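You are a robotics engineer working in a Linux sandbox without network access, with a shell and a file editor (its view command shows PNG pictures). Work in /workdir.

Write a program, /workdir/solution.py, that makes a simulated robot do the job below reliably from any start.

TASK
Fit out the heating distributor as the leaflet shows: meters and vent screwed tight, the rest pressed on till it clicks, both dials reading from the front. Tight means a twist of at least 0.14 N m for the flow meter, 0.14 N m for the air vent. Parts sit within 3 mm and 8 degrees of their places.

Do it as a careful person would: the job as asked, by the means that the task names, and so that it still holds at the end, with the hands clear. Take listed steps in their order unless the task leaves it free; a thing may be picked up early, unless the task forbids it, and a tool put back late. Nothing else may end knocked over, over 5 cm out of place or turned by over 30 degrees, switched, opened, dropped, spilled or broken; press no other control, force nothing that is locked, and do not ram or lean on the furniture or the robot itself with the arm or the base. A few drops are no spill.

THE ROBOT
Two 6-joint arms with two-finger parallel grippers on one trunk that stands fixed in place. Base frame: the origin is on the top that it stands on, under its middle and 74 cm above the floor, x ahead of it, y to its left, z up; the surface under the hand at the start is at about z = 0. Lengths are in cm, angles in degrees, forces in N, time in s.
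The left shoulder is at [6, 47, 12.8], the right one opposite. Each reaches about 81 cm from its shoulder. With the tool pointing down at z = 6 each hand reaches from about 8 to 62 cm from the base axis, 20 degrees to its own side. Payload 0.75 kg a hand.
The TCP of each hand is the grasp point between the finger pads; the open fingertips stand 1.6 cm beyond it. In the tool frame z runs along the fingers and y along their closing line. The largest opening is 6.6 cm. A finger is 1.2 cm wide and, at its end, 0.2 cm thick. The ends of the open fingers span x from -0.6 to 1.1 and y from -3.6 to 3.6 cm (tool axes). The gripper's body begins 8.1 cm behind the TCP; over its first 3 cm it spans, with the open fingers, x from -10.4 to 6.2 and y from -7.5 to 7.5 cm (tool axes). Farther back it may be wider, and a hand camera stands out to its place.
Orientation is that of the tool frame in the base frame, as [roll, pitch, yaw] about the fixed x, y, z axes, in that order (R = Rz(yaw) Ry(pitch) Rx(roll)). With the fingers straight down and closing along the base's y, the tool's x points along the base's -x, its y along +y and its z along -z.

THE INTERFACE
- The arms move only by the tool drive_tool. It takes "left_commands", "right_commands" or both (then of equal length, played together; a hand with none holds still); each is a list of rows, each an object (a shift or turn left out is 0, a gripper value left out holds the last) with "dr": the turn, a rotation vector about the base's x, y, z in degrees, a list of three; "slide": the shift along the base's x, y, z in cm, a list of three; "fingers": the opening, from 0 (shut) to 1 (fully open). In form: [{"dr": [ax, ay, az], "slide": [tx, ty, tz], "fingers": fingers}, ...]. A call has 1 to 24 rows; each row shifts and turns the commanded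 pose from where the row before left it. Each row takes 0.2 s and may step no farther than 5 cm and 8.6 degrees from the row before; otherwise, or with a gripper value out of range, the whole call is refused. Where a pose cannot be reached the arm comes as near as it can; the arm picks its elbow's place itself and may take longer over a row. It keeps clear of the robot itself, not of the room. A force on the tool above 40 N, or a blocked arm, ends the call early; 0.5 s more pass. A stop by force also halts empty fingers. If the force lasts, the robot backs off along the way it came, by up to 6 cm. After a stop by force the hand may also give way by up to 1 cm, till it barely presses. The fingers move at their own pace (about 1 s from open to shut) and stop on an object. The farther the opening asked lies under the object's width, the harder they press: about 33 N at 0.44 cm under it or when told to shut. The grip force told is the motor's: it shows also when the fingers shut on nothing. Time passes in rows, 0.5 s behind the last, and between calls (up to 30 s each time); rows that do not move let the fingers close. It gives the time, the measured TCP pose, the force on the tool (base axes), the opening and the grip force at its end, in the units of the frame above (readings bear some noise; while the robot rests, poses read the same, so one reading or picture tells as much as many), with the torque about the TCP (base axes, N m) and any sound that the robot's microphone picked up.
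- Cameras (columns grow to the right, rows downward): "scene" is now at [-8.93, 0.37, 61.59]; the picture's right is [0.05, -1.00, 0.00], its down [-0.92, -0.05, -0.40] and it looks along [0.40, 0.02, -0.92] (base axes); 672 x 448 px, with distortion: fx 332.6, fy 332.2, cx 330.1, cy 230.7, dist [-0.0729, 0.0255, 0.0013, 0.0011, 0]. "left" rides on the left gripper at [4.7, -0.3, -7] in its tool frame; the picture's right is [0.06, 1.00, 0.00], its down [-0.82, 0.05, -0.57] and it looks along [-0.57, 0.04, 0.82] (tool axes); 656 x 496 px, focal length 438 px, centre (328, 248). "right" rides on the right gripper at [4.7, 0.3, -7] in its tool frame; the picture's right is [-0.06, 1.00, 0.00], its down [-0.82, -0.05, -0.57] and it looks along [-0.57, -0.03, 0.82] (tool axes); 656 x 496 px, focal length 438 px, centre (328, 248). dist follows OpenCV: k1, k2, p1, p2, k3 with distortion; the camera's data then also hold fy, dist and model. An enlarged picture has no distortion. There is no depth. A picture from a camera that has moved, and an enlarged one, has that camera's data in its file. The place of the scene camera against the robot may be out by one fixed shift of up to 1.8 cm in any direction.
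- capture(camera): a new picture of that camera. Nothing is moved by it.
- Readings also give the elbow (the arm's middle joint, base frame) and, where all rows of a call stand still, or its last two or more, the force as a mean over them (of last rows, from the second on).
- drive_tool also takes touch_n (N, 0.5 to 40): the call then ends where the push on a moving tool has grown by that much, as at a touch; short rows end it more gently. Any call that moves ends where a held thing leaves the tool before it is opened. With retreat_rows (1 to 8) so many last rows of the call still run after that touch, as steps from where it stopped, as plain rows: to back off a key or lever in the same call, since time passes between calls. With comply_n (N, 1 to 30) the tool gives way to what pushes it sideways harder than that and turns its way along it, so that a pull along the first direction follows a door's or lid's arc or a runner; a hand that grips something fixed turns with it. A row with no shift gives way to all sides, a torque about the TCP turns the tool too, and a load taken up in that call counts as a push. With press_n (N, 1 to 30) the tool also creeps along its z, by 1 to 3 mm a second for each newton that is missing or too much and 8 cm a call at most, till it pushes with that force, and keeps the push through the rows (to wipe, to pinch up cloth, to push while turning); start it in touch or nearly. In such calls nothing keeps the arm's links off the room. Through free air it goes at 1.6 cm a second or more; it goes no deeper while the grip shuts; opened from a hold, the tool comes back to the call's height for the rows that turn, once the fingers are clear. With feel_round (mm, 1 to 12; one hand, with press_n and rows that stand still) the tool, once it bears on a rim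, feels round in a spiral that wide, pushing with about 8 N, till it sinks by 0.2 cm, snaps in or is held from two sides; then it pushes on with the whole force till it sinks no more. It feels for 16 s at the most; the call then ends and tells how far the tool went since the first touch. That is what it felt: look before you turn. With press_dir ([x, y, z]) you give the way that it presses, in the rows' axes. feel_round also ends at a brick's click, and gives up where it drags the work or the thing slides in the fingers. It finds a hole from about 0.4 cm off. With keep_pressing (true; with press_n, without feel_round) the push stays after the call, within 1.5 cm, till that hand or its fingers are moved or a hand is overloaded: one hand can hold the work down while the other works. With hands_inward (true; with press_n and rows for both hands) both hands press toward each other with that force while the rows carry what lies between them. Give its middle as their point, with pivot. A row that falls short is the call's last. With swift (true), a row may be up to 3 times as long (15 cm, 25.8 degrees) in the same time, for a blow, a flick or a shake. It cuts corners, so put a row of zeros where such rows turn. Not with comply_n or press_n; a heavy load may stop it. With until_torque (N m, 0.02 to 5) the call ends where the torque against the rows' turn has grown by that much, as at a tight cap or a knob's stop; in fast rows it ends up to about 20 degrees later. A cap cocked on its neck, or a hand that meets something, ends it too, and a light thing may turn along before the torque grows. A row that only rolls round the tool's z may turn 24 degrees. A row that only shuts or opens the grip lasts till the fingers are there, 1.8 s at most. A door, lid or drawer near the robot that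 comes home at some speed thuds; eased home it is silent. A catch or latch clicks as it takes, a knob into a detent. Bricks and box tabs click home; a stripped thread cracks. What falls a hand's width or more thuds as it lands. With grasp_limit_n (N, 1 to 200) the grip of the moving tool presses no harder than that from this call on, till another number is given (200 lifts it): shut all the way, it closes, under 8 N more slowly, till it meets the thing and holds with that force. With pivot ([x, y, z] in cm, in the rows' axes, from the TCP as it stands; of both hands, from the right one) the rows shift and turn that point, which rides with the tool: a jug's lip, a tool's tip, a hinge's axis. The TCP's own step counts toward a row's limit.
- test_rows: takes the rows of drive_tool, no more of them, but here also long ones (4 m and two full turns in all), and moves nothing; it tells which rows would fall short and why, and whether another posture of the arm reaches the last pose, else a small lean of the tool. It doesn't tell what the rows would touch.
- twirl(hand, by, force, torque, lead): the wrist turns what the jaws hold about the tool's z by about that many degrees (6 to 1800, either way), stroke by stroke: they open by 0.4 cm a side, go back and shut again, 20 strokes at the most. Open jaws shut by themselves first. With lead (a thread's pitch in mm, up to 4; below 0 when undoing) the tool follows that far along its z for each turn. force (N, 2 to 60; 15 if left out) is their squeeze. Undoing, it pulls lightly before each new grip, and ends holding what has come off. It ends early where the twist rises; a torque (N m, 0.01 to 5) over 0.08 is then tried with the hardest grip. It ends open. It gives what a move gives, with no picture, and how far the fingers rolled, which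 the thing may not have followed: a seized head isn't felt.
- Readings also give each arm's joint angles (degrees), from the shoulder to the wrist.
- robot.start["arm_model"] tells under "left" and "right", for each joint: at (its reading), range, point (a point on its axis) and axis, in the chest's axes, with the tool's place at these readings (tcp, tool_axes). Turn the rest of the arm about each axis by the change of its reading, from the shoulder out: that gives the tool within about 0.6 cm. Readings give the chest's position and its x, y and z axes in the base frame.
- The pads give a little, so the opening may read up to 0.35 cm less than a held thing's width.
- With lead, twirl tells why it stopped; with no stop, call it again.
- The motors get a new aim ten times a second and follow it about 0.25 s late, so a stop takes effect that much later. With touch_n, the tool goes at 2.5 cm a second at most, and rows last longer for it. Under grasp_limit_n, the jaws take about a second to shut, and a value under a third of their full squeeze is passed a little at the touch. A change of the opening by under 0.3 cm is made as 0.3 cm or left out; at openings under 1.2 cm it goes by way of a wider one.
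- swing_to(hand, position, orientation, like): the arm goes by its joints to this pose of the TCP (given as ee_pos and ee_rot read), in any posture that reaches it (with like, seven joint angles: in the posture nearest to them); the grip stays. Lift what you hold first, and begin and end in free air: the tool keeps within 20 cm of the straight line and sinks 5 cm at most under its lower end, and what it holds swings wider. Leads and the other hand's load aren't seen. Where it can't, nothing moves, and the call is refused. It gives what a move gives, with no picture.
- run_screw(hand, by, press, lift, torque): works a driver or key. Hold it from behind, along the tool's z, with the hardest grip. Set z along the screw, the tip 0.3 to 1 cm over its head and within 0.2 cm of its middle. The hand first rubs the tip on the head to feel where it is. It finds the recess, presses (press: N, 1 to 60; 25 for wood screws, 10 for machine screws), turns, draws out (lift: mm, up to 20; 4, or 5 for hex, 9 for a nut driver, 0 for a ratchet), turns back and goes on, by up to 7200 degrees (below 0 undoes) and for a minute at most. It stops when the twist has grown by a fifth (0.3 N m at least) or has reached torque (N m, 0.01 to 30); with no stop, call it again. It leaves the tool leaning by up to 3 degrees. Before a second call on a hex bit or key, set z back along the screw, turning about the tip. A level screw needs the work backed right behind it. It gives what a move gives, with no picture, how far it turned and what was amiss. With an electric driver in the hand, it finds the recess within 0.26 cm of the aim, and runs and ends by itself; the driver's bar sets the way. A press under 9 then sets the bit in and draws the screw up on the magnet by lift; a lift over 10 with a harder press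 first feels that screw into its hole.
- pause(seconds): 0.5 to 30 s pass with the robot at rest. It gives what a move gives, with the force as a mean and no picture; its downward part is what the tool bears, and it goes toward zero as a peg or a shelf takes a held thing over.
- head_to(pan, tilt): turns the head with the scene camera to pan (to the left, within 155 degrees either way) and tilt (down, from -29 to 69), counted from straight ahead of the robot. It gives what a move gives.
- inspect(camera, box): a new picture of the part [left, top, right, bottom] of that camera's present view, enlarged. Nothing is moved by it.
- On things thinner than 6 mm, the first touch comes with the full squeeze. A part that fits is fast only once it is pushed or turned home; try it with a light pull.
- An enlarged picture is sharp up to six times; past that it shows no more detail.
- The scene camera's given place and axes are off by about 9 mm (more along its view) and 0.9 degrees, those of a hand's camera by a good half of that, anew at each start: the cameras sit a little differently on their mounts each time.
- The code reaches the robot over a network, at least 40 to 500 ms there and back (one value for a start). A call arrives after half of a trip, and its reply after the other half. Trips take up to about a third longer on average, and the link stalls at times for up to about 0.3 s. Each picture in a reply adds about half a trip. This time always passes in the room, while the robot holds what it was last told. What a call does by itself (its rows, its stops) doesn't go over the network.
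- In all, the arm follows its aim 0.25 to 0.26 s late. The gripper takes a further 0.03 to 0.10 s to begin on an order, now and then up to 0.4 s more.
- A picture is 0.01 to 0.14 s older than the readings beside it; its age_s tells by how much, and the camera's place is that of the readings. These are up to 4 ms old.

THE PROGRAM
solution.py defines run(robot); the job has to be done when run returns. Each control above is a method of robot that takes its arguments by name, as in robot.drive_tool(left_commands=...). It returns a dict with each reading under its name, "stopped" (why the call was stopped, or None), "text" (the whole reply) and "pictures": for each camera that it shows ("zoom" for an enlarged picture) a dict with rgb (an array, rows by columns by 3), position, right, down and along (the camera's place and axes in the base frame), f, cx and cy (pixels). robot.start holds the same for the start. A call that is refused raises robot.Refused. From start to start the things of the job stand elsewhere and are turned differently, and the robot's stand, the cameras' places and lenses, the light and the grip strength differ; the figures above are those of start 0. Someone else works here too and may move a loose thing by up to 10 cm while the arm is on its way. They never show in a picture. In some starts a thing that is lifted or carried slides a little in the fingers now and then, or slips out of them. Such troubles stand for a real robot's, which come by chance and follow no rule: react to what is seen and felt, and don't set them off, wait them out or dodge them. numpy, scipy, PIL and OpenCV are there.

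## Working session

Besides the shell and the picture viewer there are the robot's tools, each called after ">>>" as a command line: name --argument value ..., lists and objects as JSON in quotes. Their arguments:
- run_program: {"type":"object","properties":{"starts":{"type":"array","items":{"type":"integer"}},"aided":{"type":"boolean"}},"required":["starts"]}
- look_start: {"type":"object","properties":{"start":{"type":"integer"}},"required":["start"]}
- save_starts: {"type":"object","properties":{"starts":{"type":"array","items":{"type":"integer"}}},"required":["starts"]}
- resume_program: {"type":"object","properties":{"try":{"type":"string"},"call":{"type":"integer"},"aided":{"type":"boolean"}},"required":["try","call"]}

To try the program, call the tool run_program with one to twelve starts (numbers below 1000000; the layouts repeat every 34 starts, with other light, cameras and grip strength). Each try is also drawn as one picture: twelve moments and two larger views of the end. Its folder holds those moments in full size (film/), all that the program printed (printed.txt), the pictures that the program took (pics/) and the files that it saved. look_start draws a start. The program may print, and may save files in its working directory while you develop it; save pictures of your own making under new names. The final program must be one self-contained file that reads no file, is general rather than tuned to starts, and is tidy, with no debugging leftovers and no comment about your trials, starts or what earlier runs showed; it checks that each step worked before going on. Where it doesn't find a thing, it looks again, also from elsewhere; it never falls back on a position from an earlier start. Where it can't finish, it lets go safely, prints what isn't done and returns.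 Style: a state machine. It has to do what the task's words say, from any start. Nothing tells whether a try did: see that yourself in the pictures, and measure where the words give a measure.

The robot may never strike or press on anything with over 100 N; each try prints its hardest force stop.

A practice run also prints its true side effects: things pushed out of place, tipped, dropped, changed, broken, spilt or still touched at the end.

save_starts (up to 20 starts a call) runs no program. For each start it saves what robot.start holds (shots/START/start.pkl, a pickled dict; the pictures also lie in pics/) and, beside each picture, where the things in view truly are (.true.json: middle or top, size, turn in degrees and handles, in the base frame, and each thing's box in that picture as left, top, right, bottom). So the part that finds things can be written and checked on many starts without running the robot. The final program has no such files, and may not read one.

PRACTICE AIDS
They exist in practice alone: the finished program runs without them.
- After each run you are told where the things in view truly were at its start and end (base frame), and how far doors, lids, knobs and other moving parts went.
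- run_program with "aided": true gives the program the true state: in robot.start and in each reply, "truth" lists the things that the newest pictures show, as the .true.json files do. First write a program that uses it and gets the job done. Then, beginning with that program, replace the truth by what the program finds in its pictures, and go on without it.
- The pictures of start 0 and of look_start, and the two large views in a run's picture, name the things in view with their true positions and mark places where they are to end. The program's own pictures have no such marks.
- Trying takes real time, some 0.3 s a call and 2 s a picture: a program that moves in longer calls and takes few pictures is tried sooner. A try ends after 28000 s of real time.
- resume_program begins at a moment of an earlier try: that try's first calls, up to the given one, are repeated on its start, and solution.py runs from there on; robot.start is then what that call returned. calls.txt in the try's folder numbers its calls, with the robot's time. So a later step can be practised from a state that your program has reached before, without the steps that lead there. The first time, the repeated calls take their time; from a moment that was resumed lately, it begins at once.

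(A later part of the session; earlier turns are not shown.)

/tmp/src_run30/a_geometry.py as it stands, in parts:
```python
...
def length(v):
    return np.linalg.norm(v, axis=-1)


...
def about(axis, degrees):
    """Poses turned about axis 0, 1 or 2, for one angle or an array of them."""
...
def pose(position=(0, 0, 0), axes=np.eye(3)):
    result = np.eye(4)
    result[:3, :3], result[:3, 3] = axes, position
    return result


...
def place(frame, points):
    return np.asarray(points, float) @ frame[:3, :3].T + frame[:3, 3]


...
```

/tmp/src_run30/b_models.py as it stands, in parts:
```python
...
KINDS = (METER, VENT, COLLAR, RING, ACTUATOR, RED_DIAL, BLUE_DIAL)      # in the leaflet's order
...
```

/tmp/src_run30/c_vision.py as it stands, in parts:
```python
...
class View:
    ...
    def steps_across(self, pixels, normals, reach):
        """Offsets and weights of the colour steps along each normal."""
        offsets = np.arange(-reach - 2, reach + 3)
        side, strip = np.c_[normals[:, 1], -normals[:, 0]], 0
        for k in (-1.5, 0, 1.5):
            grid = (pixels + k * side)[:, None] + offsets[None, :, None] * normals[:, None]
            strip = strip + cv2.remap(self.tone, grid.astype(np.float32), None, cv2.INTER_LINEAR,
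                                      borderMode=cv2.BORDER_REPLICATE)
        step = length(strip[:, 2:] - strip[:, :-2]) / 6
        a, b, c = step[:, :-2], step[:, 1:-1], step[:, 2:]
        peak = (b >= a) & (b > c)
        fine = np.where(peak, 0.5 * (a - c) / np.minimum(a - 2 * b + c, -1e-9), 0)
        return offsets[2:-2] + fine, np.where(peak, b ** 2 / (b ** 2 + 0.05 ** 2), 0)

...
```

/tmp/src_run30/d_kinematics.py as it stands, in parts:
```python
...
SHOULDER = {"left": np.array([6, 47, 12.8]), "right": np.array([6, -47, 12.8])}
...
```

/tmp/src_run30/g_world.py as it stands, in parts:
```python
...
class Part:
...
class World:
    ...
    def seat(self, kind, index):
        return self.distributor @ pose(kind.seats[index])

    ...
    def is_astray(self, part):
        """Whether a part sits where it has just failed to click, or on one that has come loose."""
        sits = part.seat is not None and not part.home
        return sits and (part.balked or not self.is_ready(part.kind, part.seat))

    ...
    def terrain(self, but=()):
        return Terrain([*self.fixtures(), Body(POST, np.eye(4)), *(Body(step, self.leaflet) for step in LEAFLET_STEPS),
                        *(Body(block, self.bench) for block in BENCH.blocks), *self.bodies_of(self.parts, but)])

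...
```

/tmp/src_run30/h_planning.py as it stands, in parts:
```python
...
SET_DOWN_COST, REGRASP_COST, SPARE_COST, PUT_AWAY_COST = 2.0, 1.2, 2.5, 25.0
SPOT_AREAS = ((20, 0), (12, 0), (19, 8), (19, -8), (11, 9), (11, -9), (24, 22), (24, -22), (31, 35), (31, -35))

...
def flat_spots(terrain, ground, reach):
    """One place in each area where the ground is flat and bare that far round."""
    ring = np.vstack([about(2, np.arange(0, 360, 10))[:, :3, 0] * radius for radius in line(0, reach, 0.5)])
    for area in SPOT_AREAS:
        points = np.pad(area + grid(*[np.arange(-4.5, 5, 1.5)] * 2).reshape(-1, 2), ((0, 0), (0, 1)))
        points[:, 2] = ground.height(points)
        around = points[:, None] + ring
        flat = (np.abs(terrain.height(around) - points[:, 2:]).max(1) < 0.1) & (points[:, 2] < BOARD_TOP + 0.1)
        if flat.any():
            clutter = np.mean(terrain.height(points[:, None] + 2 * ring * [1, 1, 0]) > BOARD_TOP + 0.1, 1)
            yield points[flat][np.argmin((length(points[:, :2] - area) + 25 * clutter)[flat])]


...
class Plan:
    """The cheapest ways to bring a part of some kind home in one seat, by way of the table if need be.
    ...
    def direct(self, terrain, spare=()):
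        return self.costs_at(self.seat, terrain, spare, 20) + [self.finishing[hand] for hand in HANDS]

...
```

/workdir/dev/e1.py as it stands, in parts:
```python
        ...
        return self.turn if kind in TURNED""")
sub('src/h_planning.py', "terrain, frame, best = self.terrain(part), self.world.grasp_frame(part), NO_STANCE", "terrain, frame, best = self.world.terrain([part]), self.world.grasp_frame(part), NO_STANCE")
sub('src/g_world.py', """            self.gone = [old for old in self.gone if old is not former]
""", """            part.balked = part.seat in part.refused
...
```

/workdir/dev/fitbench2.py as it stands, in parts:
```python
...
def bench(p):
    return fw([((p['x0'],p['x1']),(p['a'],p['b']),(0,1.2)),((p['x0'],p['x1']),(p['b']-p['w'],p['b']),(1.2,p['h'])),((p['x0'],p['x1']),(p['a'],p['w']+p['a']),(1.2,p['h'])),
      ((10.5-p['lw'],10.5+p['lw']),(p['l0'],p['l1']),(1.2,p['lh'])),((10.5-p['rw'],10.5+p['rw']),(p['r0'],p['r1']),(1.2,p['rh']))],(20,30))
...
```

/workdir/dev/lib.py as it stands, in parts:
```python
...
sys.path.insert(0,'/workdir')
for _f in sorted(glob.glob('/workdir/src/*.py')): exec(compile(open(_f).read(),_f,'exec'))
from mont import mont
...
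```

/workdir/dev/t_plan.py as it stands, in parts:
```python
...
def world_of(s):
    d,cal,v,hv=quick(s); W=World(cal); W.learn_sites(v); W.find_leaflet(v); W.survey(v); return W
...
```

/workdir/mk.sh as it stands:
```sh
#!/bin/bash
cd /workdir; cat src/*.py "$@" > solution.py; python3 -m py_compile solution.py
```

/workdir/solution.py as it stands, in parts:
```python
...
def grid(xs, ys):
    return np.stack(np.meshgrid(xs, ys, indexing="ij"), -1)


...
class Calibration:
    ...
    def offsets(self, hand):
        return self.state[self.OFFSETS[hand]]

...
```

```bash
cd /workdir && cat src/d_kinematics.py src/f_finding.py
```

```text
# ---------------------------------------------------------------- kinematics
# Joints: waist, shoulder, elbow, forearm roll, wrist pitch, wrist roll.

HANDS = ("left", "right")
SHOULDER = {"left": np.array([6, 47, 12.8]), "right": np.array([6, -47, 12.8])}
UPPER_ARM, FOREARM, HAND_LENGTH, UPPER_ARM_BEND = 30.585, 30.0, 19.97, 11.227
WRIST_REACH = 60.05
JOINT_LOW = np.array([-170, -98, 22, -165, 8, -168])
JOINT_HIGH = np.array([170, 66, 172, 165, 121, 168])
POINTING_DOWN = about(1, 180)


def links(hand, joints):
    """The poses of elbow, wrist and tool, for one set of joint angles or many."""
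    q = np.moveaxis(np.asarray(joints, float), -1, 0)
    elbow = pose(SHOULDER[hand]) @ about(2, q[0]) @ about(1, q[1] + UPPER_ARM_BEND) @ pose(Z * UPPER_ARM)
    wrist = elbow @ about(1, q[2] - 90 - UPPER_ARM_BEND) @ pose(X * FOREARM) @ about(0, q[3])
    return elbow, wrist, wrist @ about(1, q[4] + 90) @ about(2, q[5]) @ pose(Z * HAND_LENGTH)


def tool_at(hand, joints):
    return links(hand, joints)[2]


def joints_for(hand, tool):
    """The elbow-up joint angles for tool poses; out of reach, the elbow comes out straight."""
    wrist = tool[..., :3, 3] - HAND_LENGTH * tool[..., :3, 2] - SHOULDER[hand]
    span = length(wrist)
    rise = np.arccos(np.clip((UPPER_ARM ** 2 + span ** 2 - FOREARM ** 2) / (2 * UPPER_ARM * span), -1, 1))
    fold = np.arccos(np.clip((span ** 2 - UPPER_ARM ** 2 - FOREARM ** 2) / (2 * UPPER_ARM * FOREARM), -1, 1))
    waist = bearing(wrist)
    shoulder = angle(wrist, Z) - np.degrees(rise) - UPPER_ARM_BEND
    elbow = np.degrees(fold) + UPPER_ARM_BEND
    rest = np.swapaxes(about(2, waist) @ about(1, shoulder + elbow), -1, -2) @ tool
    roll = np.degrees(np.arctan2(rest[..., 1, 2], rest[..., 0, 2]))
    pitch = np.degrees(np.arccos(np.clip(rest[..., 2, 2], -1, 1)))
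    spin = np.degrees(np.arctan2(rest[..., 2, 1], -rest[..., 2, 0]))
    return np.stack([waist, shoulder, elbow, roll, pitch, spin], -1)


def joint_margins(joints):
    return np.minimum(joints - JOINT_LOW, JOINT_HIGH - joints)


def within_reach(hand, tool):
    """A tool pose, leaned outward about its TCP if the wrist can't get there otherwise."""
    out = tool[:3, 3] - SHOULDER[hand]
    widest = (out @ out + HAND_LENGTH ** 2 - WRIST_REACH ** 2) / (2 * length(out) * HAND_LENGTH)
    excess = angle(tool[:3, 2], out) - np.degrees(np.arccos(np.clip(widest, -1, 1)))
    return nudged(tool, np.r_[0, 0, 0, unit(np.cross(tool[:3, 2], out)) * max(excess, 0)])


def joints_toward(hand, tool):
    """Joint angles for a tool pose, or for one near it that the arm can take up."""
    return np.clip(joints_for(hand, within_reach(hand, tool)), JOINT_LOW, JOINT_HIGH)


def straight(hand, start, goal):
    """Joint angles that lead the tool along a straight line."""
    twist = twist_to(start, goal)
    count = int(max(length(twist[:3]) / 2, length(twist[3:]) / 7)) + 1
    return [joints_toward(hand, nudged(start, twist * (k + 1) / count)) for k in range(count)]


def jacobian(hand, joints):
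    """The tool's twist per degree of each joint."""
    tools = tool_at(hand, joints + np.vstack([np.zeros(6), np.eye(6) * 0.01]))
    return np.array([twist_to(tools[0], tool) for tool in tools[1:]]).T / 0.01


def read_pose(reply, hand):
    axes = Rotation.from_euler("xyz", reply[hand + "_ee_rot"], degrees=True).as_matrix()
    return pose(reply[hand + "_ee_pos"], axes)


def camera_pose(picture):
    u, _, vt = np.linalg.svd(np.array([picture["right"], picture["down"], picture["along"]]).T)
    return pose(picture["position"], u @ vt)


# --------------------------------------------------------------- calibration

class Calibration:
    """A Kalman filter over what is unknown at a start, fed by pictures of known shapes.

    Its state holds each arm's joint offsets and camera mount error, the scene camera's
    error, and the x, y and yaw of the distributor and of the bench.
    """

    OFFSETS = {"left": slice(0, 6), "right": slice(6, 12)}
    MOUNT = {"left": slice(12, 18), "right": slice(18, 24), "scene": slice(24, 30)}
    SITE = {DISTRIBUTOR: slice(30, 33), BENCH: slice(33, 36)}
    NOISE = {DISTRIBUTOR: np.diag(np.square([0.02, 0.02, 0.03, 0.07, 0.07, 0.07])),
             BENCH: np.diag(np.square([0.1, 0.1, 0.15, 0.3, 0.3, 0.2]))}

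    def __init__(self, start):
        joints, mount = [0.7, 0.7, 0.8, 2.2, 2.2, 2.5], [0.5] * 3 + [0.35] * 3
        self.state = np.zeros(36)
        self.spread = np.diag(np.square(joints * 2 + mount * 2 + [1.2] * 3 + [0.7] * 3 + [2.0] * 6))
        self.nominal = {hand: inverse(read_pose(start, hand)) @ camera_pose(start["pictures"][hand])
                        for hand in HANDS}

    def offsets(self, hand):
        return self.state[self.OFFSETS[hand]]

    def mount(self, hand, state=None):
        return nudged(self.nominal[hand], (self.state if state is None else state)[self.MOUNT[hand]])

    def camera(self, name, told, state=None):
        """A camera's true pose from its arm's read joints or, for the scene camera, its told pose."""
        state = self.state if state is None else state
        if name == "scene":
            return told @ nudged(np.eye(4), state[self.MOUNT[name]])
        return tool_at(name, told + state[self.OFFSETS[name]]) @ self.mount(name, state)

    def site(self, solid, state=None):
        x, y, yaw = (self.state if state is None else state)[self.SITE[solid]]
        return pose((x, y, 0)) @ about(2, yaw)

    def set_site(self, solid, frame, doubt):
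        index = self.SITE[solid]
        self.state[index] = *frame[:2, 3], bearing(frame[:3, 0])
        self.spread[index] = self.spread[:, index] = 0
        self.loosen(solid, doubt)

    def loosen(self, solid, doubt):
        """Allows for a solid having shifted by about this much."""
        self.spread[self.SITE[solid], self.SITE[solid]] += np.diag(np.square([doubt, doubt, 2 * doubt]))

    def slopes(self, predict, state):
        base = predict(state)
        turns = np.array([predict(state + step) for step in np.eye(len(state)) * 1e-4])
        spin = Rotation.from_matrix(turns[:, :3, :3] @ base[:3, :3].T).as_rotvec(degrees=True)
        return base, np.c_[turns[:, :3, 3] - base[:3, 3], spin].T / 1e-4

    def observe(self, view, solid, predict, noise, others=(), least=0.55, start=None):
        """Fits a solid whose apparent pose depends on the state, and learns from the fit."""
        expected, slopes = self.slopes(predict, self.state)
        prior = np.linalg.inv(4 * (slopes @ self.spread @ slopes.T + noise))
        fit = view.locate(solid, expected, prior, others, start)
        if fit.count < 45 or fit.support < least + 0.1 * (fit.count < 100):
            return None
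        noise = noise + np.linalg.inv(fit.information + 1e-3 * np.eye(6))
        state = self.state
        for _ in range(3):
            surprise = twist_to(expected, fit.pose) + slopes @ (state - self.state)
            weight = np.linalg.inv(slopes @ self.spread @ slopes.T + noise)
            gain = self.spread @ slopes.T @ weight
            state, shrink = self.state + gain @ surprise, gain @ slopes
            if np.abs(gain @ surprise).max() < 0.2:
                break
            expected, slopes = self.slopes(predict, state)
        if surprise @ weight @ surprise > (200 if fit.support > 0.68 and fit.count > 500 else 40):
            return None
        self.state, self.spread = state, self.spread - shrink @ self.spread
        self.spread = (self.spread + self.spread.T) / 2
        return fit

    def see(self, view, solid, others=()):
        """Learns from the distributor or the bench in a view, and gives its pose as that view has it."""
        camera = view.camera
        to_origin = lever(self.site(solid)[:3, 3] - view.at_height(view.centre, PORT_TOP))
        fit = self.observe(view, solid,
                           lambda state: camera @ inverse(self.camera(*view.source, state)) @ self.site(solid, state),
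                           to_origin @ self.NOISE[solid] @ to_origin.T, others)
        view.camera = self.camera(*view.source)
        return fit and fit._replace(pose=view.camera @ inverse(camera) @ fit.pose)

    def view(self, picture, name, told, opening=None):
        view = View(picture, self.camera(name, told), (name, told))
        if name != "scene":
            view.riders = finger_bodies(inverse(self.mount(name)), opening)
        return view

    def see_fingers(self, picture, hand):
        """Learns the camera's place on the hand from the edges of the dark, open fingers."""
        view = View(picture, self.mount(hand))
        points, tangents = OPEN_FINGER_EDGES.points[::9], OPEN_FINGER_EDGES.tangents[::9]
        pixels, normals, _ = view.outline(np.eye(4), points, tangents)
        outward = view.bare(view.eye + view.rays(pixels + 40 * normals), finger_bodies(np.eye(4), FULL_OPENING))
        normals *= np.where(outward, 1, -1)[:, None]
        slopes = np.dstack(np.gradient(cv2.GaussianBlur(view.tone.mean(2), (0, 0), 4), axis=(1, 0)))
        slopes = np.pad(slopes / (length(slopes)[..., None] + 0.03), ((1, 1), (1, 1), (0, 0)))
        shifts = np.array(list(itertools.product(np.arange(-2.1, 2.11, 0.12), repeat=3)))
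        pixels = np.clip(view.pixels(points + shifts[:, None]) + 1.5, 0, view.size + 1).astype(int)
        best = shifts[np.sum(slopes[pixels[..., 1], pixels[..., 0]] * normals, (1, 2)).argmax()]
        start = view.refine(OPEN_FINGER_EDGES, pose(best), certainty([0.3] * 6), widths=(8, 6, 4, 2)).pose
        return self.observe(view, OPEN_FINGER_EDGES, lambda state: view.camera @ inverse(self.mount(hand, state)),
                            np.diag(np.square([0.02, 0.02, 0.04, 0.2, 0.2, 0.2])), least=0.8, start=start)


# ------------------------------------------------------------- finding things

BOARD_COLOUR, TABLE_COLOUR = np.array([150, 128, 102]), np.array([190, 154, 106])
PLAN_CELL, STAMP_CELL, EDGE_WEIGHT = 0.4, 0.25, 4.5
PLAN = grid(np.arange(-8, 72, PLAN_CELL), np.arange(-66, 66, PLAN_CELL))

Sighting = namedtuple("Sighting", "kind pose support agreement share evidence")


def plan_at(height):
    return np.dstack([PLAN, np.full(PLAN.shape[:2], height)])


def paints_of(colours):
    """How much each colour looks like each paint, from 0 to 1."""
    r, g, b = np.moveaxis(np.log(np.maximum(colours, 0) + 12), -1, 0)
    warmth = g - b
    redness = r - g - 0.04 - 0.5 * warmth
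    red = ramp(redness, 0.15, 0.35) * ramp(warmth, 0.6, 0.45)
    blue = ramp(warmth, -0.12, -0.25)
    plain = ramp(warmth, 0.18, 0.08) * (1 - blue) * (1 - red)
    black = ramp(g, 4.5, 4.2) * ramp(warmth, 0.35, 0.2) * (1 - blue) * (1 - red)
    return {"red": red, "blue": blue, "black": black,
            "orange": ramp(redness, 0.06, 0.14) * ramp(warmth, 0.35, 0.5),
            "brass": ramp(warmth, 0.42, 0.55) * ramp(redness, 0.15, 0.08),
            "white": plain * ramp(g, 4.0, 4.7),
            "grey": plain * ramp(g, 3.5, 3.9) * ramp(g, 5.8, 5.4),
            "shaded": 0.3 + 0.7 * np.maximum(plain, black) - 2 * ramp(warmth, -0.2, -0.35),
            "clear": 0.3 + 0.7 * np.maximum(np.maximum(plain, black), red)}


def balance(view, bench, others):
    """Takes out the picture's brightness and colour cast, going by the board and the table."""
    points = view.at_height(grid(*(np.linspace(4, n - 5, 45) for n in view.size)), BOARD_TOP)
    local = place(inverse(bench), points)[..., :2]
    seen = view.bare(points, others) & np.all((local > TABLE_LOW) & (local < TABLE_HIGH), -1)
    board = np.all(np.abs(local) < BOARD_HALF, -1)
    if np.sum(seen & board) > 150:
        seen &= board
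    if seen.sum() > 20:
        ratios = view.sample(points) / np.where(board[..., None], BOARD_COLOUR, TABLE_COLOUR)
        ratios = np.log(ratios[seen] + 0.01)
        view.gain *= np.exp(np.median(ratios - ratios[:, 1:2], 0) + np.percentile(ratios[:, 1], 60))


def find_site(view, marks, yaws):
    """Where on the table a pattern of painted marks fits best, and how well."""
    maps = {(point[2], paint): None for point, paint, _ in marks}
    for height, paint in maps:
        shown = paints_of(view.sample(plan_at(height)))[paint]
        maps[height, paint] = np.pad(cv2.GaussianBlur(shown, (0, 0), 0.8), 120)
    best, (rows, columns) = (0, None), PLAN.shape[:2]
    for yaw in yaws:
        score = np.zeros((rows, columns), np.float32)
        for point, paint, weight in marks:
            i, j = np.round(place(about(2, yaw), point)[:2] / PLAN_CELL).astype(int) + 120
            score += weight * maps[point[2], paint][i:i + rows, j:j + columns]
        if score.max() > best[0]:
            best = score.max(), pose((*PLAN.reshape(-1, 2)[score.argmax()], 0)) @ about(2, yaw)
    return best[1], best[0] / sum(max(weight, 0) for _, _, weight in marks)


def paints_seen(kind, eye, points):
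    """The paint and the distance of a part on each line of sight, in the part's own frame; no paint beside it."""
    met = kind.solid.meet(eye, unit(points.reshape(-1, 3) - eye)).reshape(*points.shape[:-1], -1)
    return np.where(np.isfinite(met.min(-1)), kind.solid.paints[met.argmin(-1)], ""), met.min(-1)


@functools.cache
def stamp_of(kind, slant):
    """A part's paints, a rim round them and the grain of its edges, its axis at this slant to the line of sight."""
    count = 2 * int((kind.solid.size + 0.5) / STAMP_CELL)
    steps = np.arange(-count, count + 1) * STAMP_CELL / 2
    to_part = pose(kind.solid.middle) @ about(1, -slant)
    eye = place(to_part, -40 * Z)
    seen, _ = paints_seen(kind, eye, place(to_part, np.pad(grid(steps, steps), ((0, 0), (0, 0), (0, 1)))))
    rim = cv2.dilate((seen != "").astype(np.uint8), np.ones((7, 7))) > (seen != "")
    points, tangents = kind.solid.edges(eye)
    bare = kind.solid.depth(eye, unit(points - eye)) > length(points - eye) - 0.25
    points, runs = place(inverse(to_part), points[bare]), tangents[bare] @ to_part[:3, :2]
    cells = np.round(points[:, :2] / (1 + points[:, 2:] / 40) / (STAMP_CELL / 2)).astype(int) + count
    edges = np.zeros(seen.shape, complex)
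    np.add.at(edges, tuple(cells.T), -EDGE_WEIGHT * (runs @ [1, 1j]) ** 2 / (length(runs) + 0.05))
    layers = np.dstack([*(seen == paint for paint in np.unique(kind.solid.paints)), rim, edges.real, edges.imag])
    return cv2.GaussianBlur(layers.astype(np.float32), (0, 0), 1.0)


@functools.cache
def resting_axes(kind):
    """Directions that a resting part's axis may have, and how likely each is."""
    found = [(about(2, heading) @ about(1, tilt), weight) for tilts, weight in zip(kind.tilts, (1, 0.9))
             for tilt in tilts
             for heading in np.linspace(0, 360, max(1, round(30 * np.sin(np.radians(tilt)))), endpoint=False)]
    return np.array([frame[:3, 2] for frame, _ in found]), np.array([weight for _, weight in found])


def blobs(view, kinds, bench, others):
    """Places where a kind's telling paint shows, with the kind."""
    if not kinds:
        return
    points = plan_at(2.5)
    local = place(inverse(bench), points)[..., :2]
    wanted = np.all((local > TABLE_LOW + [0, 2]) & (local < TABLE_HIGH - [4, 2]), -1)
    wanted &= length(points - view.eye) < min(view.focal / 8.5, view.eye[2] / 0.45)
    wanted[wanted] = view.bare(points[wanted], others)
    shown = paints_of(view.sample(points))
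    wanted = cv2.erode(wanted.astype(np.float32), np.ones((3, 3)))
    for kind in kinds:
        paint, width = shown[kind.paint] * wanted, 0.75 * kind.radius / PLAN_CELL
        near, far = (cv2.GaussianBlur(paint, (0, 0), sigma) for sigma in (width, 2.5 * width))
        area = (near - far) * 12 * (width * PLAN_CELL) ** 2
        peaks = (area > kind.area) & (area == cv2.dilate(area, np.ones((7, 7))))
        found = list(points[peaks][np.argsort(-area[peaks])][:16])
        for hole in kind.holes:
            point = view.at_height(view.pixels(place(bench, hole + kind.solid.middle)), 2.5)
            if wanted.ravel()[length(points - point).argmin()] and all(length(point - other) > 1.5 for other in found):
                found.append(point)
        yield from ((kind, point) for point in found)


def likely_poses(view, kind, point, others):
    """Poses of a part near a point whose paints and edges match the picture's; their depth is still open."""
    count = int((kind.solid.size + 0.5) / STAMP_CELL)
    points, axes = view.across(point, count * STAMP_CELL + 2, STAMP_CELL)
    colours = view.sample(view.across(point, count * STAMP_CELL + 2, STAMP_CELL / 2)[0])
    shown = paints_of(colours)
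    paints = np.dstack([*(2 * shown[paint] - 1 for paint in np.unique(kind.solid.paints)), -0.6 * shown[kind.paint]])
    in_sight = view.shows(points.reshape(-1, 3), others).reshape(*points.shape[:2], 1)
    layers = np.dstack([cv2.pyrDown(paints) * view.bare(points, others)[..., None],
                        cv2.pyrDown(grain_of(np.log(colours + 25)) * np.float32([-1, 1])) * in_sight])
    directions, weights = resting_axes(kind)
    size, stamps = 2 * count + 1, []
    for direction in directions @ axes:
        matrix = cv2.getRotationMatrix2D((2.0 * count,) * 2, float(bearing(direction)), 0.5) - [0, 0, count]
        stamps.append(cv2.warpAffine(stamp_of(kind, 6 * round(angle(direction, Z) / 6)), matrix, (size, size)))
        stamps[-1][..., -2:] = stamps[-1][..., -2:] @ about(2, -2 * bearing(direction))[:2, :2]
    windows = np.lib.stride_tricks.sliding_window_view(layers, stamps[0].shape)
    scores = windows.reshape(-1, stamps[0].size) @ np.reshape(stamps, (len(stamps), -1)).T * STAMP_CELL ** 2
    middles = points[count:-count, count:-count].reshape(-1, 3)[scores.argmax(0)]
    scores, found = scores.max(0) * weights, []
    least = max(kind.area, 0.7 * scores.max())
    count, apart = (6, 13) if kind.height < 2 else (3, 25)
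    while len(found) < count:
        best = np.argmax(scores if found else scores * (weights == 1))
        if scores[best] > least:
            found.append(along_axis(middles[best], directions[best]) @ pose(-kind.solid.middle))
            scores[angle(directions, directions[best]) < (apart if len(found) > 1 else 10)] = 0
        elif scores.max() > least:
            weights = np.ones_like(weights)
        else:
            break
    return found


def at_rest(view, kind, frame, bench, ground):
    """A pose slid along the line of sight to where the part lies on the ground or stands in a rack's hole."""
    ray = unit(place(frame, kind.solid.middle) - view.eye)
    down, steps, drops = ray / -ray[2], np.arange(-4, 4, 0.25), []
    for margin in (-0.2, -0.8):
        room = ground.headroom(place(frame, kind.solid.skin(0.5)) + steps[:, None, None] * down, margin)
        landings = (steps + np.minimum(room, 0.25))[:-1][(room[:-1] >= 0) & (room[1:] < 0)]
        drops += [drop for drop in landings if all(abs(drop - other) > 0.4 for other in drops)]
    for hole in kind.holes:
        aside = length(np.cross(place(bench, hole + kind.solid.middle) - view.eye, ray))
        if angle(frame[:3, 2], Z) < 15 and aside < 0.8:
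            drops.append(frame[2, 3] - hole[2])
    return [shifted(frame, drop * down) for drop in drops]


def judged(view, kind, fit, others, in_front=False):
    """A fit with how much of the part shows and how well the paints agree.

    Unless it is known to be `in_front` of them, it gets no credit for pixels that other bodies may fill.
    """
    points, _ = view.across(place(fit.pose, kind.solid.middle), kind.solid.size, 0.2)
    to_part = inverse(fit.pose)
    paints, depths = paints_seen(kind, place(to_part, view.eye), place(to_part, points))
    seen = paints != ""
    whole = seen.sum()
    points[seen] = view.eye + unit(points[seen] - view.eye) * depths[seen, None]
    seen[seen] = view.shows(points[seen], others)
    if not in_front:
        seen[seen] = view.bare(points[seen], [body for body in others if body.solid is not LEAFLET])
    shown = paints_of(view.sample(points))
    agreed = sum(shown[paint][seen & (paints == paint)].sum() for paint in np.unique(kind.solid.paints))
    agreement = agreed / max(seen.sum(), 1)
    evidence = seen.sum() * 0.04 * max(2 * agreement - 1, 0.1) * fit.support
    return Sighting(kind, fit.pose, fit.support, agreement, seen.sum() / max(whole, 1), evidence)


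def oddness(kind, frame):
    """How many degrees a part's tilt is from the usual ones."""
    return np.abs(np.subtract(kind.tilts[0], angle(frame[:3, 2], Z))).min()


def quality(sighting):
    odd = np.interp(oddness(sighting.kind, sighting.pose), (4, 12, 90), (0, 0.04, 0.15))
    return sighting.support + sighting.agreement - 0.5 * (1 - sighting.share) - odd


def believable(sighting):
    return sighting.share > 0.3 and sighting.support > 0.52 and quality(sighting) > 1.25


def recognisable(sighting):
    """Whether a part is there that was expected to be. Clear edges make up for paints in shadow or glare.

    From the side, the white heads take on the colour of the table, so their edges alone will do.
    """
    agreement = max(sighting.agreement, 0.55 * (sighting.kind is ACTUATOR))
    return sighting.share > 0.2 and sighting.support > 0.48 and 2 * sighting.support + agreement > 1.7


def merit(sighting):
    return sighting.evidence * max(quality(sighting) - 0.8, 0.05)


def fit_at_rest(view, kind, frame, swings, bench, ground, others):
    """Fits a resting part that may swing from this pose by so many degrees about x, y and z."""
    coarse, prior = max(2.0, 0.22 * view.scale(frame[:3, 3])), certainty([0.5, 0.5, 0.2, *swings])
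    frame = view.refine(kind.solid, frame, prior, others, widths=coarse * np.array([1, 0.7, 0.45])).pose
    frame = min(at_rest(view, kind, frame, bench, ground), key=lambda rest: abs(rest[2, 3] - frame[2, 3]),
                default=frame)
    return view.refine(kind.solid, frame, prior, others, widths=(0.35 * coarse + 0.7, 1, 1))


def sight(view, kind, point, bench, ground, others):
    """The best explanation of a blob as a part of this kind."""
    found = []
    for guess in likely_poses(view, kind, point, others):
        swing = 3 if angle(guess[:3, 2], Z) < 1 else 7
        for frame in at_rest(view, kind, guess, bench, ground):
            fits = [fit_at_rest(view, kind, frame, [swing] * 3, bench, ground, others)]
            if oddness(kind, guess) < 1 and oddness(kind, fits[0].pose) > 4:
                fits.append(fit_at_rest(view, kind, frame, [0.3, 0.3, swing], bench, ground, others))
            for fit in fits:
                odd = oddness(kind, fit.pose)
                edge_on = abs(angle(fit.pose[:3, 2], point - view.eye) - 90) < min(25, odd / 3)
                if odd > 12 and np.ptp(ground.height(place(fit.pose, kind.solid.skin(0.5)), 0.4)) < 0.1:
                    fit = fit._replace(support=0.85 * fit.support)
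                if not (kind is RING and edge_on):
                    found.append(judged(view, kind, fit, others))
    return max(filter(believable, found), key=merit, default=None)


def find_parts(view, kinds, bench, ground, others):
    """Parts in a view, the plainest first, each accounting for pixels that none before it has."""
    taken, others = [], list(others)
    for group in ((METER, VENT, COLLAR, ACTUATOR, RED_DIAL, BLUE_DIAL), (RING, COLLAR, ACTUATOR)):
        found = [sight(view, kind, point, bench, ground, others)
                 for kind, point in blobs(view, [kind for kind in group if kind in kinds], bench, others)]
        for sighting in sorted(filter(None, found), key=merit, reverse=True):
            if believable(judged(view, sighting.kind, sighting, others)):
                taken.append(sighting)
                others.append(Body(sighting.kind.solid, sighting.pose))
    return taken


def faced(view, kind, frame, others=()):
    """A dial's pose turned so that y points to the top of its print, or None if that can't be read."""
    bearings, radii = np.arange(0, 360, 2.0), np.arange(0.15, 1.3, 0.05)
    points = place(frame, radii[:, None, None] * about(2, bearings)[:, :3, 0] + Z * kind.height)
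    if angle(frame[:3, 2], view.eye - points[0, 0]) > 68 or view.bare(points, others).mean() < 0.93:
        return None
    ink = -np.log(view.sample(points) + 12)
    ink -= np.percentile(ink, 30, axis=1, keepdims=True)
    stroke = np.sum(ink[radii < 0.72].mean(2) * radii[radii < 0.72, None], 0)
    needle = bearings[stroke.argmax()]
    if stroke[np.abs(wrap(bearings - needle)) > 40].max() > 0.75 * stroke.max():
        return None
    numbers = ink[radii > 0.8].mean((0, 2)) * (np.abs(wrap(bearings - needle)) > 30)
    phase = np.degrees(np.angle(np.sum(numbers * np.exp(6j * np.radians(bearings - needle))))) / 6
    return frame @ about(2, needle + phase - NEEDLE) if abs(phase) < 15 else None
```

```bash
cd /workdir/dev && cat ed.py | head -30; python3 - <<'E'
import re
def sub(f,a,b):
    p='/workdir/src/'+f; s=open(p).read(); assert s.count(a)==1,(f,a,s.count(a)); open(p,'w').write(s.replace(a,b))
sub('h_planning.py','SPOT_AREAS = ((20, 0), (12, 0), (19, 8), (19, -8), (11, 9), (11, -9),','# Where parts are set down on their way: within both hands\' reach and clear of the post, or off to one side.\nSPOT_AREAS = ((20, 0), (15, 0), (19, 8), (19, -8), (13, 9), (13, -9),')
sub('h_planning.py','np.arange(-4.5, 5, 1.5)','np.arange(-4.5, 5, 0.75)')
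sub('c_vision.py','''            grid = (pixels + k * side)[:, None] + offsets[None, :, None] * normals[:, None]
            strip = strip + cv2.remap(self.tone, grid.astype''','''            probes = (pixels + k * side)[:, None] + offsets[None, :, None] * normals[:, None]
            strip = strip + cv2.remap(self.tone, probes.astype''')
sub('g_world.py','''        sits = part.seat is not None and not part.home
        return sits and (''','''        perched = part.seat is not None and not part.home
        return perched and (''')
E
cd /workdir && ./mk.sh && python3 -m pyflakes solution.py 2>&1 | head; awk 'length>120' solution.py | wc -l; cd dev; head -20 ds.py; nproc; free -g | head -2
```

```text
def sub(f, a, b, n=1):
    f = '/workdir/' + f
    s = open(f).read(); assert s.count(a) >= 1, (f, a); assert n != 1 or s.count(a) == 1, (f, a, s.count(a)); open(f, 'w').write(s.replace(a, b))
def between(f, a, z, b):
    """replace from the start of a up to (not including) z"""
    f = '/workdir/' + f
    s = open(f).read(); assert s.count(a) == 1, (f, a, s.count(a)); i = s.index(a); j = s.index(z, i + len(a)); open(f, 'w').write(s[:i] + b + s[j:])
python3.13: No module named pyflakes
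0
from lib import *
STARTS=[0,2,3,4,6,7,9,11,13,14,15,16]
def load(s):
    d=pickle.load(open(f'/workdir/runs/014_start{s}/data.pkl','rb')); d['start']=pickle.load(open(f'/workdir/shots/{s}/start.pkl','rb')); return d
def fixed(cal):
    B=cal.site(BENCH); D=cal.site(DISTRIBUTOR)
    return [Body(DISTRIBUTOR,D),*(Body(b,D) for b in DISTRIBUTOR_FEET),*(Body(b,np.eye(4)) for b in STANDS)]
def calibrated(s,bench=True):
    d=load(s); cal=Calibration(d['start']); sup=[]
    for h,i in zip(HANDS,(0,7)): f=cal.see_fingers(d['hand'][i],h); sup.append('F%d'%(f.support*100 if f else 0))
    v=cal.view(mosaic(d['plain'],d['scene']),'scene',camera_pose(d['plain']))
    balance(v,pose([32,0,0]),[])
    B,sb=find_site(v,BENCH_MARKS,np.arange(-30,31,1.5)); cal.set_site(BENCH,B,2); balance(v,B,[])
    D,sd=find_site(v,DISTRIBUTOR_MARKS,np.arange(0,360,3)); cal.set_site(DISTRIBUTOR,D,2); sup.append('%.2f %.2f'%(sb,sd))
    mk=lambda p:cal.view(p,p['hand'],p['read'],p['w'])
    for w in [v]+d['hand']+[v]:
        w=w if w is v else mk(w); w.camera=cal.camera(*w.source)
        f=cal.see(w,DISTRIBUTOR); g=(bench or w is v) and cal.see(w,BENCH,[Body(DISTRIBUTOR,cal.site(DISTRIBUTOR))]); sup.append('%d/%d'%(f.support*100 if f else 0,g.support*100 if g else 0))
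    return d,cal,v,[mk(p) for p in d['hand']],' '.join(sup)
def quick(s):
2
               total        used        free      shared  buff/cache   available
Mem:               3           0           3           0           0           3
```

```bash
cd /workdir; ls dev/*.py | tr '\n' ' '; cd dev; time python3 t_plan.py 0 4 6 7 14 2>&1 | cut -c1-700
```

```text
dev/base.py dev/bench.py dev/cal.py dev/cal2.py dev/cfg.py dev/cmp_act.py dev/collect1.py dev/collect2.py dev/collect3.py dev/collect4.py dev/colstat.py dev/ds.py dev/e1.py dev/ed.py dev/errs.py dev/ev.py dev/exp.py dev/fit_act.py dev/fitbench.py dev/fitbench2.py dev/fitdist.py dev/fitfing.py dev/fitleaf.py dev/fitparts.py dev/fitparts2.py dev/fric.py dev/fric2.py dev/holds.py dev/hook.py dev/lib.py dev/mklab.py dev/op.py dev/q.py dev/rb.py dev/t_110.py dev/t_cal.py dev/t_det.py dev/t_det2.py dev/t_hold.py dev/t_lag.py dev/t_plan.py dev/t_spot103.py dev/t_spot103b.py dev/tight.py dev/tq.py dev/tq2.py dev/trk.py dev/w22.py dev/x1.py dev/x2.py dev/x3.py dev/x4.py dev/x5.py dev/x6.py dev/x7.py 0 20s/23 met:L3[19/19]r(320) met:L3[10/10]l(320) met:L3[0/0]l(320) met:L13[1/4]~L6[29/59]l(320) ven:R3[0/0]r(320) col:L6[4/4]>R4[4/4]! col:L4[4/4]! col:L3[0/0]! col:L3[0/0]! rin:L2[9/9]! rin:L0[0/0]! rin:L0[0/0]! rin:L0[0/0]! hea:R11[25/74]l hea:R5[30/59]l hea:R5[40/50]l hea:R5[44/44]r dia:R5[4/4]>L3[0/0]l(180) dia:R7[9/9]>L3[0/0]l(160)
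4 19s/22 met:L4[19/19]r(320) met:L3[4/4]l(320) met:L3[4/4]l(320) met:L3[0/0]l(330) ven:R4[29/29]l(320) col:L6[14/14]r-5 col:L4[4/4]! col:L4[31/4]! col:L5[30/4]! rin:L2[10/9]! rin:L0[0/0]! rin:L0[0/0]! rin:none hea:R6[54/34]>L0[0/0]! hea:R7[51/39]>L0[0/0]! hea:R10[12/10]~L5[34/55]l hea:R12[26/25]~R6[50/39]l-10 dia:R4[10/9]r(160) dia:R12[25/25]l-15(50)
6 19s/25 met:L6[39/39]r(320) met:L4[29/29]r(320) met:L4[19/19]r(320) met:L8[27/64]l(320) ven:R4[29/29]l(320) col:L5[0/0]>R3[0/0]! col:L5[4/4]>R3[0/0]! col:L6[7/29]r-5 col:L6[1/34]>L4[4/4]! rin:L3[0/0]>R1[4/4]! rin:L4[0/0]>R2[4/4]! rin:L5[19/19]r10 rin:L3[9/9]! hea:R9[40/50]>L2[10/10]! hea:R10[45/45]r10 hea:R2[4/4]! hea:R7[26/64]r-5 dia:R3[4/4]r(180) dia:R3[4/4]r(160)
7 13s/23 met:L8[29/30]r-10(140) met:L5[25/25]r(320) met:L4[14/14]r(320) met:L8[26/69]r(320) ven:R11[25/25]r-10(70) col:R8[29/30]r10 col:L7[25/25]r-5 col:L6[19/19]r-5 col:L4[4/4]! rin:L3[0/0]>R1[4/4]! rin:L3[0/0]>R1[4/4]! rin:L3[0/0]>R1[4/4]! rin:L3[19/19]r hea:R8[11/4]~R5[45/45]r hea:R5[35/55]r hea:R5[40/50]r hea:R5[40/49]r dia:R3[4/4]l(200) dia:R3[0/0]r(160)
14 15s/25 met:L5[40/40]r(320) met:L4[30/29]r(320) met:L7[29/59]r(320) met:L12[0/0]~L6[34/55]l(320) ven:R2[0/0]r(320) col:L5[0/0]>R3[0/0]! col:L5[0/0]>R3[0/0]! col:L6[19/19]r-5 col:L7[3/39]l-5 rin:L2[0/0]>R0[0/0]! rin:L2[0/0]>R0[0/0]! rin:L2[10/10]! rin:none hea:R5[41/49]l hea:R5[44/45]r hea:R5[25/65]r hea:R8[15/14]~R5[45/45]r dia:R6[0/0]>L3[0/0]l(190) dia:R6[19/19]l(160)
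real	1m51.406s
user	2m44.397s
sys	0m0.559s
```

```bash
cd /workdir/dev && cat > t_site.py <<'E'
from t_plan import *
W=world_of(14); print(W.leaflet[:3,3], W.bench[:3,3])
rng=np.random.default_rng(int(sys.argv[1]))
for n in range(int(sys.argv[2])):
    while True:
        x,y,yaw=rng.uniform(27,40),rng.uniform(-9,9),rng.uniform(-180,180)
        D=pose((x,y,0))@about(2,yaw); c=place(D,[(a,b,0) for a in(-16.4,16.3) for b in (-5.5,5.5)])
        f=place(D,[(a,b,0) for a in(-9.8,12.1) for b in (-7.3,7.3)])
        if c[:,0].max()<W.leaflet[0,3]+2.5 and f[:,0].max()<48 and f[:,0].min()>16: break
    W.distributor=D; W.parts=[]; out=[]
    for kind in KINDS:
        t=[]
        for i in sorted(range(len(kind.seats)),key=lambda i:-length(W.seat(kind,i)[:3,3]-SHOULDER['left'])):
            P=Plan(W,kind,i,False); d=min(c.min() for c in P.driving.values()); e=P.direct(P.terrain()).min()
            t.append('%s/%s'%(('%.0f'%d) if np.isfinite(d) else 'INF',('%.0f'%e) if np.isfinite(e) else 'INF'))
            W.parts.append(Part(kind,pose(kind.seats[i]),seat=i,home=True))
        out.append(kind.name[:3]+' '+' '.join(t))
    print('%.0f %.0f %.0f'%(x,y,yaw),'|'.join(out),flush=True)
E
(OMP_NUM_THREADS=1 OPENBLAS_NUM_THREADS=1 python3 t_site.py 1 25 > /tmp/s1.txt &  OMP_NUM_THREADS=1 OPENBLAS_NUM_THREADS=1 python3 t_site.py 2 25 > /tmp/s2.txt; wait); cat /tmp/s1.txt /tmp/s2.txt
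```

```text
[52.24 -4.61 -0.  ] [32.93 -4.86  0.  ]
34 8 -128 flo 1/3 2/3 1/2 1/2|air 1/2|loc 2/3 2/4 2/3 2/3|ada 0/0 0/0 0/0 0/0|act 0/0 0/0 0/0 0/0|red 2/3|blu 2/3
27 5 14 flo 1/2 1/2 1/2 1/2|air 1/2|loc 2/3 2/3 2/3 2/3|ada 1/1 1/1 0/0 0/0|act 1/1 0/1 0/0 0/0|red 2/3|blu 2/3
31 5 -71 flo 3/4 2/3 1/2 1/2|air 1/3|loc 3/4 2/4 2/3 2/3|ada 0/0 0/0 0/0 0/0|act 0/0 0/1 0/0 0/0|red 1/3|blu 2/3
33 -7 -35 flo 2/3 2/3 2/3 1/3|air 2/4|loc 2/4 2/4 2/4 2/4|ada 0/0 0/0 0/0 0/0|act 0/0 0/0 0/0 0/0|red 1/3|blu 2/3
30 -4 90 flo 1/2 1/2 1/2 1/2|air 1/2|loc 2/3 2/3 2/3 2/3|ada 0/0 0/0 1/1 0/0|act 0/0 0/0 1/1 0/0|red 1/3|blu 2/3
31 -0 173 flo 2/3 1/2 1/2 1/2|air 1/2|loc 2/4 2/3 2/3 2/3|ada 1/1 0/0 0/0 0/0|act 1/2 0/0 0/0 0/0|red 5/6|blu 8/11
31 -6 169 flo 1/2 1/2 1/2 1/2|air 1/2|loc 2/3 2/3 2/3 2/3|ada 1/1 0/1 0/0 0/0|act 1/1 0/0 0/0 0/0|red 2/4|blu 6/8
34 -7 44 flo 1/2 1/2 2/3 3/4|air 3/4|loc 2/3 2/3 2/4 3/5|ada 0/0 0/0 0/0 2/3|act 0/0 0/0 0/1 2/3|red 1/3|blu 2/3
28 1 -15 flo 3/5 1/3 1/2 1/2|air 8/10|loc 3/5 2/3 2/3 2/3|ada 0/0 0/0 0/0 0/0|act 0/0 0/0 0/0 0/0|red 1/3|blu 2/3
35 -4 122 flo 1/2 1/2 1/2 1/2|air 1/2|loc 2/3 2/3 2/3 2/3|ada 0/1 1/2 1/1 0/0|act 0/1 1/2 1/2 0/0|red 2/3|blu 2/3
34 0 91 flo 1/2 1/3 1/2 1/2|air 1/2|loc 2/3 2/3 2/3 2/3|ada 0/0 1/2 1/1 0/0|act 0/0 1/2 1/1 0/0|red 1/3|blu 2/3
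29 6 66 flo 1/2 1/2 1/2 1/2|air 1/2|loc 2/3 2/3 2/3 2/3|ada 0/0 0/1 0/0 0/0|act 0/0 0/0 0/0 0/0|red 1/3|blu 2/3
37 -6 109 flo 1/2 1/2 1/3 1/3|air 1/2|loc 2/3 2/3 2/3 2/3|ada 0/0 1/2 2/3 0/1|act 0/0 1/2 2/4 1/1|red 1/3|blu 2/3
29 -8 128 flo 1/2 1/2 1/2 1/2|air 1/2|loc 2/3 2/3 2/3 2/3|ada 0/0 0/0 0/1 0/0|act 0/0 0/0 0/0 0/0|red 2/3|blu 2/3
31 -9 52 flo 1/2 1/2 1/2 2/4|air 2/3|loc 2/3 2/3 2/3 2/4|ada 0/0 0/0 0/0 1/1|act 0/0 0/0 0/0 1/1|red 1/3|blu 2/3
36 6 -79 flo 5/6 4/5 1/3 1/2|air 2/4|loc 3/6 3/6 2/3 2/3|ada 0/0 0/1 0/0 0/0|act 0/1 1/1 0/0 0/0|red 1/3|blu 2/3
30 3 110 flo 1/2 1/3 1/2 1/2|air 1/2|loc 2/3 2/3 2/3 2/3|ada 0/1 0/1 0/0 0/0|act 1/1 0/1 0/0 0/0|red 1/3|blu 2/3
30 5 -104 flo 1/2 2/4 1/2 1/2|air 1/2|loc 2/3 2/4 2/3 2/3|ada 0/0 0/0 0/0 0/0|act 0/0 0/0 0/0 0/0|red 1/3|blu 2/3
29 -2 -66 flo 1/2 1/3 2/3 1/2|air 1/2|loc 2/3 2/3 2/4 2/3|ada 0/0 0/0 0/0 0/0|act 0/0 0/0 0/0 0/0|red 1/3|blu 2/3
28 2 -43 flo 3/5 2/3 1/2 1/2|air 3/5|loc 3/5 2/4 2/3 2/3|ada 0/0 0/0 0/0 0/0|act 0/0 0/0 0/0 0/0|red 1/3|blu 2/3
31 1 -109 flo 1/2 1/3 3/4 1/3|air 1/2|loc 2/3 2/3 2/5 2/3|ada 0/0 0/0 0/0 0/0|act 0/0 0/0 0/0 0/0|red 1/3|blu 2/3
40 -5 -88 flo 1/2 2/4 7/9 5/7|air 1/2|loc 2/3 2/4 4/7 4/6|ada 0/0 0/0 0/1 1/1|act 0/0 0/0 1/1 1/1|red 3/4|blu 2/3
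28 -4 95 flo 1/2 1/2 1/2 1/2|air 1/2|loc 2/3 2/3 2/3 2/3|ada 0/0 0/0 1/1 0/0|act 0/0 0/0 1/1 0/0|red 1/3|blu 2/3
32 3 -16 flo 4/6 1/3 1/2 1/2|air 10/13|loc 3/6 2/4 2/3 2/3|ada 1/2 1/1 0/1 0/0|act 1/2 1/1 1/1 0/0|red 1/3|blu 2/3
35 6 82 flo 2/3 1/2 1/2 1/2|air 1/2|loc 2/4 2/3 2/3 2/3|ada 1/2 1/1 0/0 0/0|act 1/2 1/1 0/0 0/0|red 1/3|blu 2/3
[52.24 -4.61 -0.  ] [32.93 -4.86  0.  ]
30 -4 113 flo 1/2 1/2 1/2 1/2|air 1/2|loc 2/3 2/3 2/3 2/3|ada 0/0 0/1 0/1 0/0|act 0/0 0/1 0/1 0/0|red 1/3|blu 2/3
28 2 82 flo 1/2 1/2 1/2 1/2|air 1/2|loc 2/3 2/3 2/3 2/3|ada 0/0 1/1 0/0 0/0|act 0/0 1/1 0/0 0/0|red 1/3|blu 2/3
29 -8 -81 flo 1/2 1/2 1/2 2/3|air 1/2|loc 2/3 2/3 2/3 2/4|ada 0/0 0/0 0/0 0/0|act 0/0 0/0 0/0 0/0|red 1/3|blu 2/3
36 1 -126 flo 1/2 2/3 5/7 4/6|air 1/2|loc 2/3 2/4 4/6 3/5|ada 0/0 0/1 0/0 0/0|act 0/0 1/1 0/0 0/0|red 4/5|blu 2/3
33 3 -28 flo 6/7 2/3 1/2 1/2|air 12/14|loc 4/7 2/4 2/3 2/3|ada 1/1 0/1 0/1 0/0|act 1/1 1/1 0/1 0/0|red 1/3|blu 2/3
35 8 66 flo 1/2 1/2 1/2 1/2|air 1/2|loc 2/3 2/3 2/3 2/3|ada 1/2 1/1 0/0 0/0|act 1/2 0/1 0/0 0/0|red 2/3|blu 2/3
32 -6 -55 flo 1/2 1/3 2/3 1/3|air 1/2|loc 2/3 2/3 2/4 2/3|ada 0/0 0/0 0/0 0/0|act 0/0 0/0 0/0 0/0|red 1/3|blu 2/3
34 7 99 flo 2/3 1/2 1/2 1/2|air 1/2|loc 2/4 2/3 2/3 2/3|ada 2/3 0/0 0/0 0/0|act 2/3 0/0 0/0 0/0|red 1/3|blu 3/4
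31 8 -10 flo 1/3 1/2 1/2 1/2|air 4/5|loc 2/3 2/3 2/3 2/3|ada 1/2 0/1 0/0 0/0|act 2/3 0/1 0/0 0/0|red 1/3|blu 2/3
30 7 65 flo 1/2 1/2 1/2 1/2|air 1/2|loc 2/3 2/3 2/3 2/3|ada 0/0 0/0 0/0 0/0|act 0/0 0/0 0/0 0/0|red 1/3|blu 2/3
34 2 130 flo 1/2 2/3 1/2 1/2|air 1/2|loc 2/3 2/4 2/3 2/3|ada 2/3 1/1 0/0 0/0|act 2/4 1/1 0/0 0/0|red 2/3|blu 6/7
33 7 41 flo 1/2 1/2 1/2 1/2|air 1/2|loc 2/3 2/3 2/3 2/3|ada 0/0 0/1 0/1 0/1|act 0/1 0/1 0/0 0/1|red 2/3|blu 2/3
31 0 -102 flo 1/2 1/3 3/4 1/2|air 1/2|loc 2/3 2/3 2/5 2/3|ada 0/0 0/0 0/0 0/0|act 0/0 0/0 0/0 0/0|red 1/3|blu 2/3
28 -8 73 flo 1/2 1/2 1/2 1/2|air 1/2|loc 2/3 2/3 2/3 2/3|ada 0/0 0/0 0/0 1/1|act 0/0 0/0 0/0 1/2|red 1/3|blu 2/3
33 7 121 flo 2/3 1/2 1/2 1/2|air 1/2|loc 2/4 2/3 2/3 2/3|ada 1/2 0/0 0/0 0/0|act 1/2 0/0 0/0 0/0|red 2/3|blu 6/8
32 9 33 flo 1/2 1/2 1/2 1/2|air 1/2|loc 2/3 2/3 2/3 2/3|ada 0/1 0/0 0/0 0/0|act 0/0 0/0 0/0 0/0|red 2/3|blu 2/3
37 -2 -109 flo 1/2 2/3 5/7 5/6|air 1/2|loc 2/3 2/4 4/7 3/5|ada 0/0 0/0 1/1 0/0|act 0/0 0/0 1/1 0/0|red 3/4|blu 2/3
29 -6 37 flo 1/2 1/2 2/3 2/3|air 2/3|loc 2/3 2/3 2/4 2/4|ada 0/0 0/0 0/0 1/1|act 0/0 0/0 0/0 1/2|red 1/3|blu 2/3
28 -9 120 flo 1/2 1/2 1/2 1/2|air 1/2|loc 2/3 2/3 2/3 2/3|ada 0/0 0/0 0/0 0/0|act 0/0 0/0 0/0 0/0|red 2/3|blu 2/3
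28 -1 -4 flo 3/5 1/3 1/2 1/2|air 7/9|loc 3/5 2/4 2/3 2/3|ada 0/0 0/0 0/0 0/0|act 0/1 0/0 0/0 0/0|red 1/3|blu 2/3
35 0 157 flo 2/3 1/3 1/3 1/2|air 1/2|loc 2/4 2/4 2/3 2/3|ada 3/4 1/1 0/0 0/0|act 3/4 1/1 0/0 0/0|red 4/6|blu INF/INF
34 8 -98 flo 3/4 2/3 1/2 1/2|air 1/2|loc 2/4 2/4 2/3 2/3|ada 0/0 0/0 0/0 0/0|act 0/1 0/0 0/0 0/0|red 1/3|blu 2/3
36 1 -165 flo 7/9 3/5 1/3 1/2|air 1/2|loc 5/9 3/5 2/3 2/3|ada 1/1 0/0 0/0 0/0|act 1/1 0/1 0/0 0/0|red INF/INF|blu 7/8
31 8 102 flo 1/3 1/2 1/2 1/2|air 1/2|loc 2/4 2/3 2/3 2/3|ada 1/1 0/0 0/0 0/0|act 1/1 0/0 0/0 0/0|red 1/3|blu 3/4
34 -9 -127 flo 1/2 1/2 1/2 3/4|air 1/2|loc 2/3 2/3 2/3 2/5|ada 0/0 0/0 0/0 1/1|act 0/0 0/0 0/0 1/1|red 9/11|blu 3/5
```

```bash
cd /workdir && cat dev/cfg.py; ./mk.sh dev/hook.py && rm -rf /tmp/src_run31 && cp -r src /tmp/src_run31; df -h /workdir | tail -1; du -sh runs
```

```text
ONLY={}
/dev/vda        252G   17G   65G  20% /
15G	runs
```

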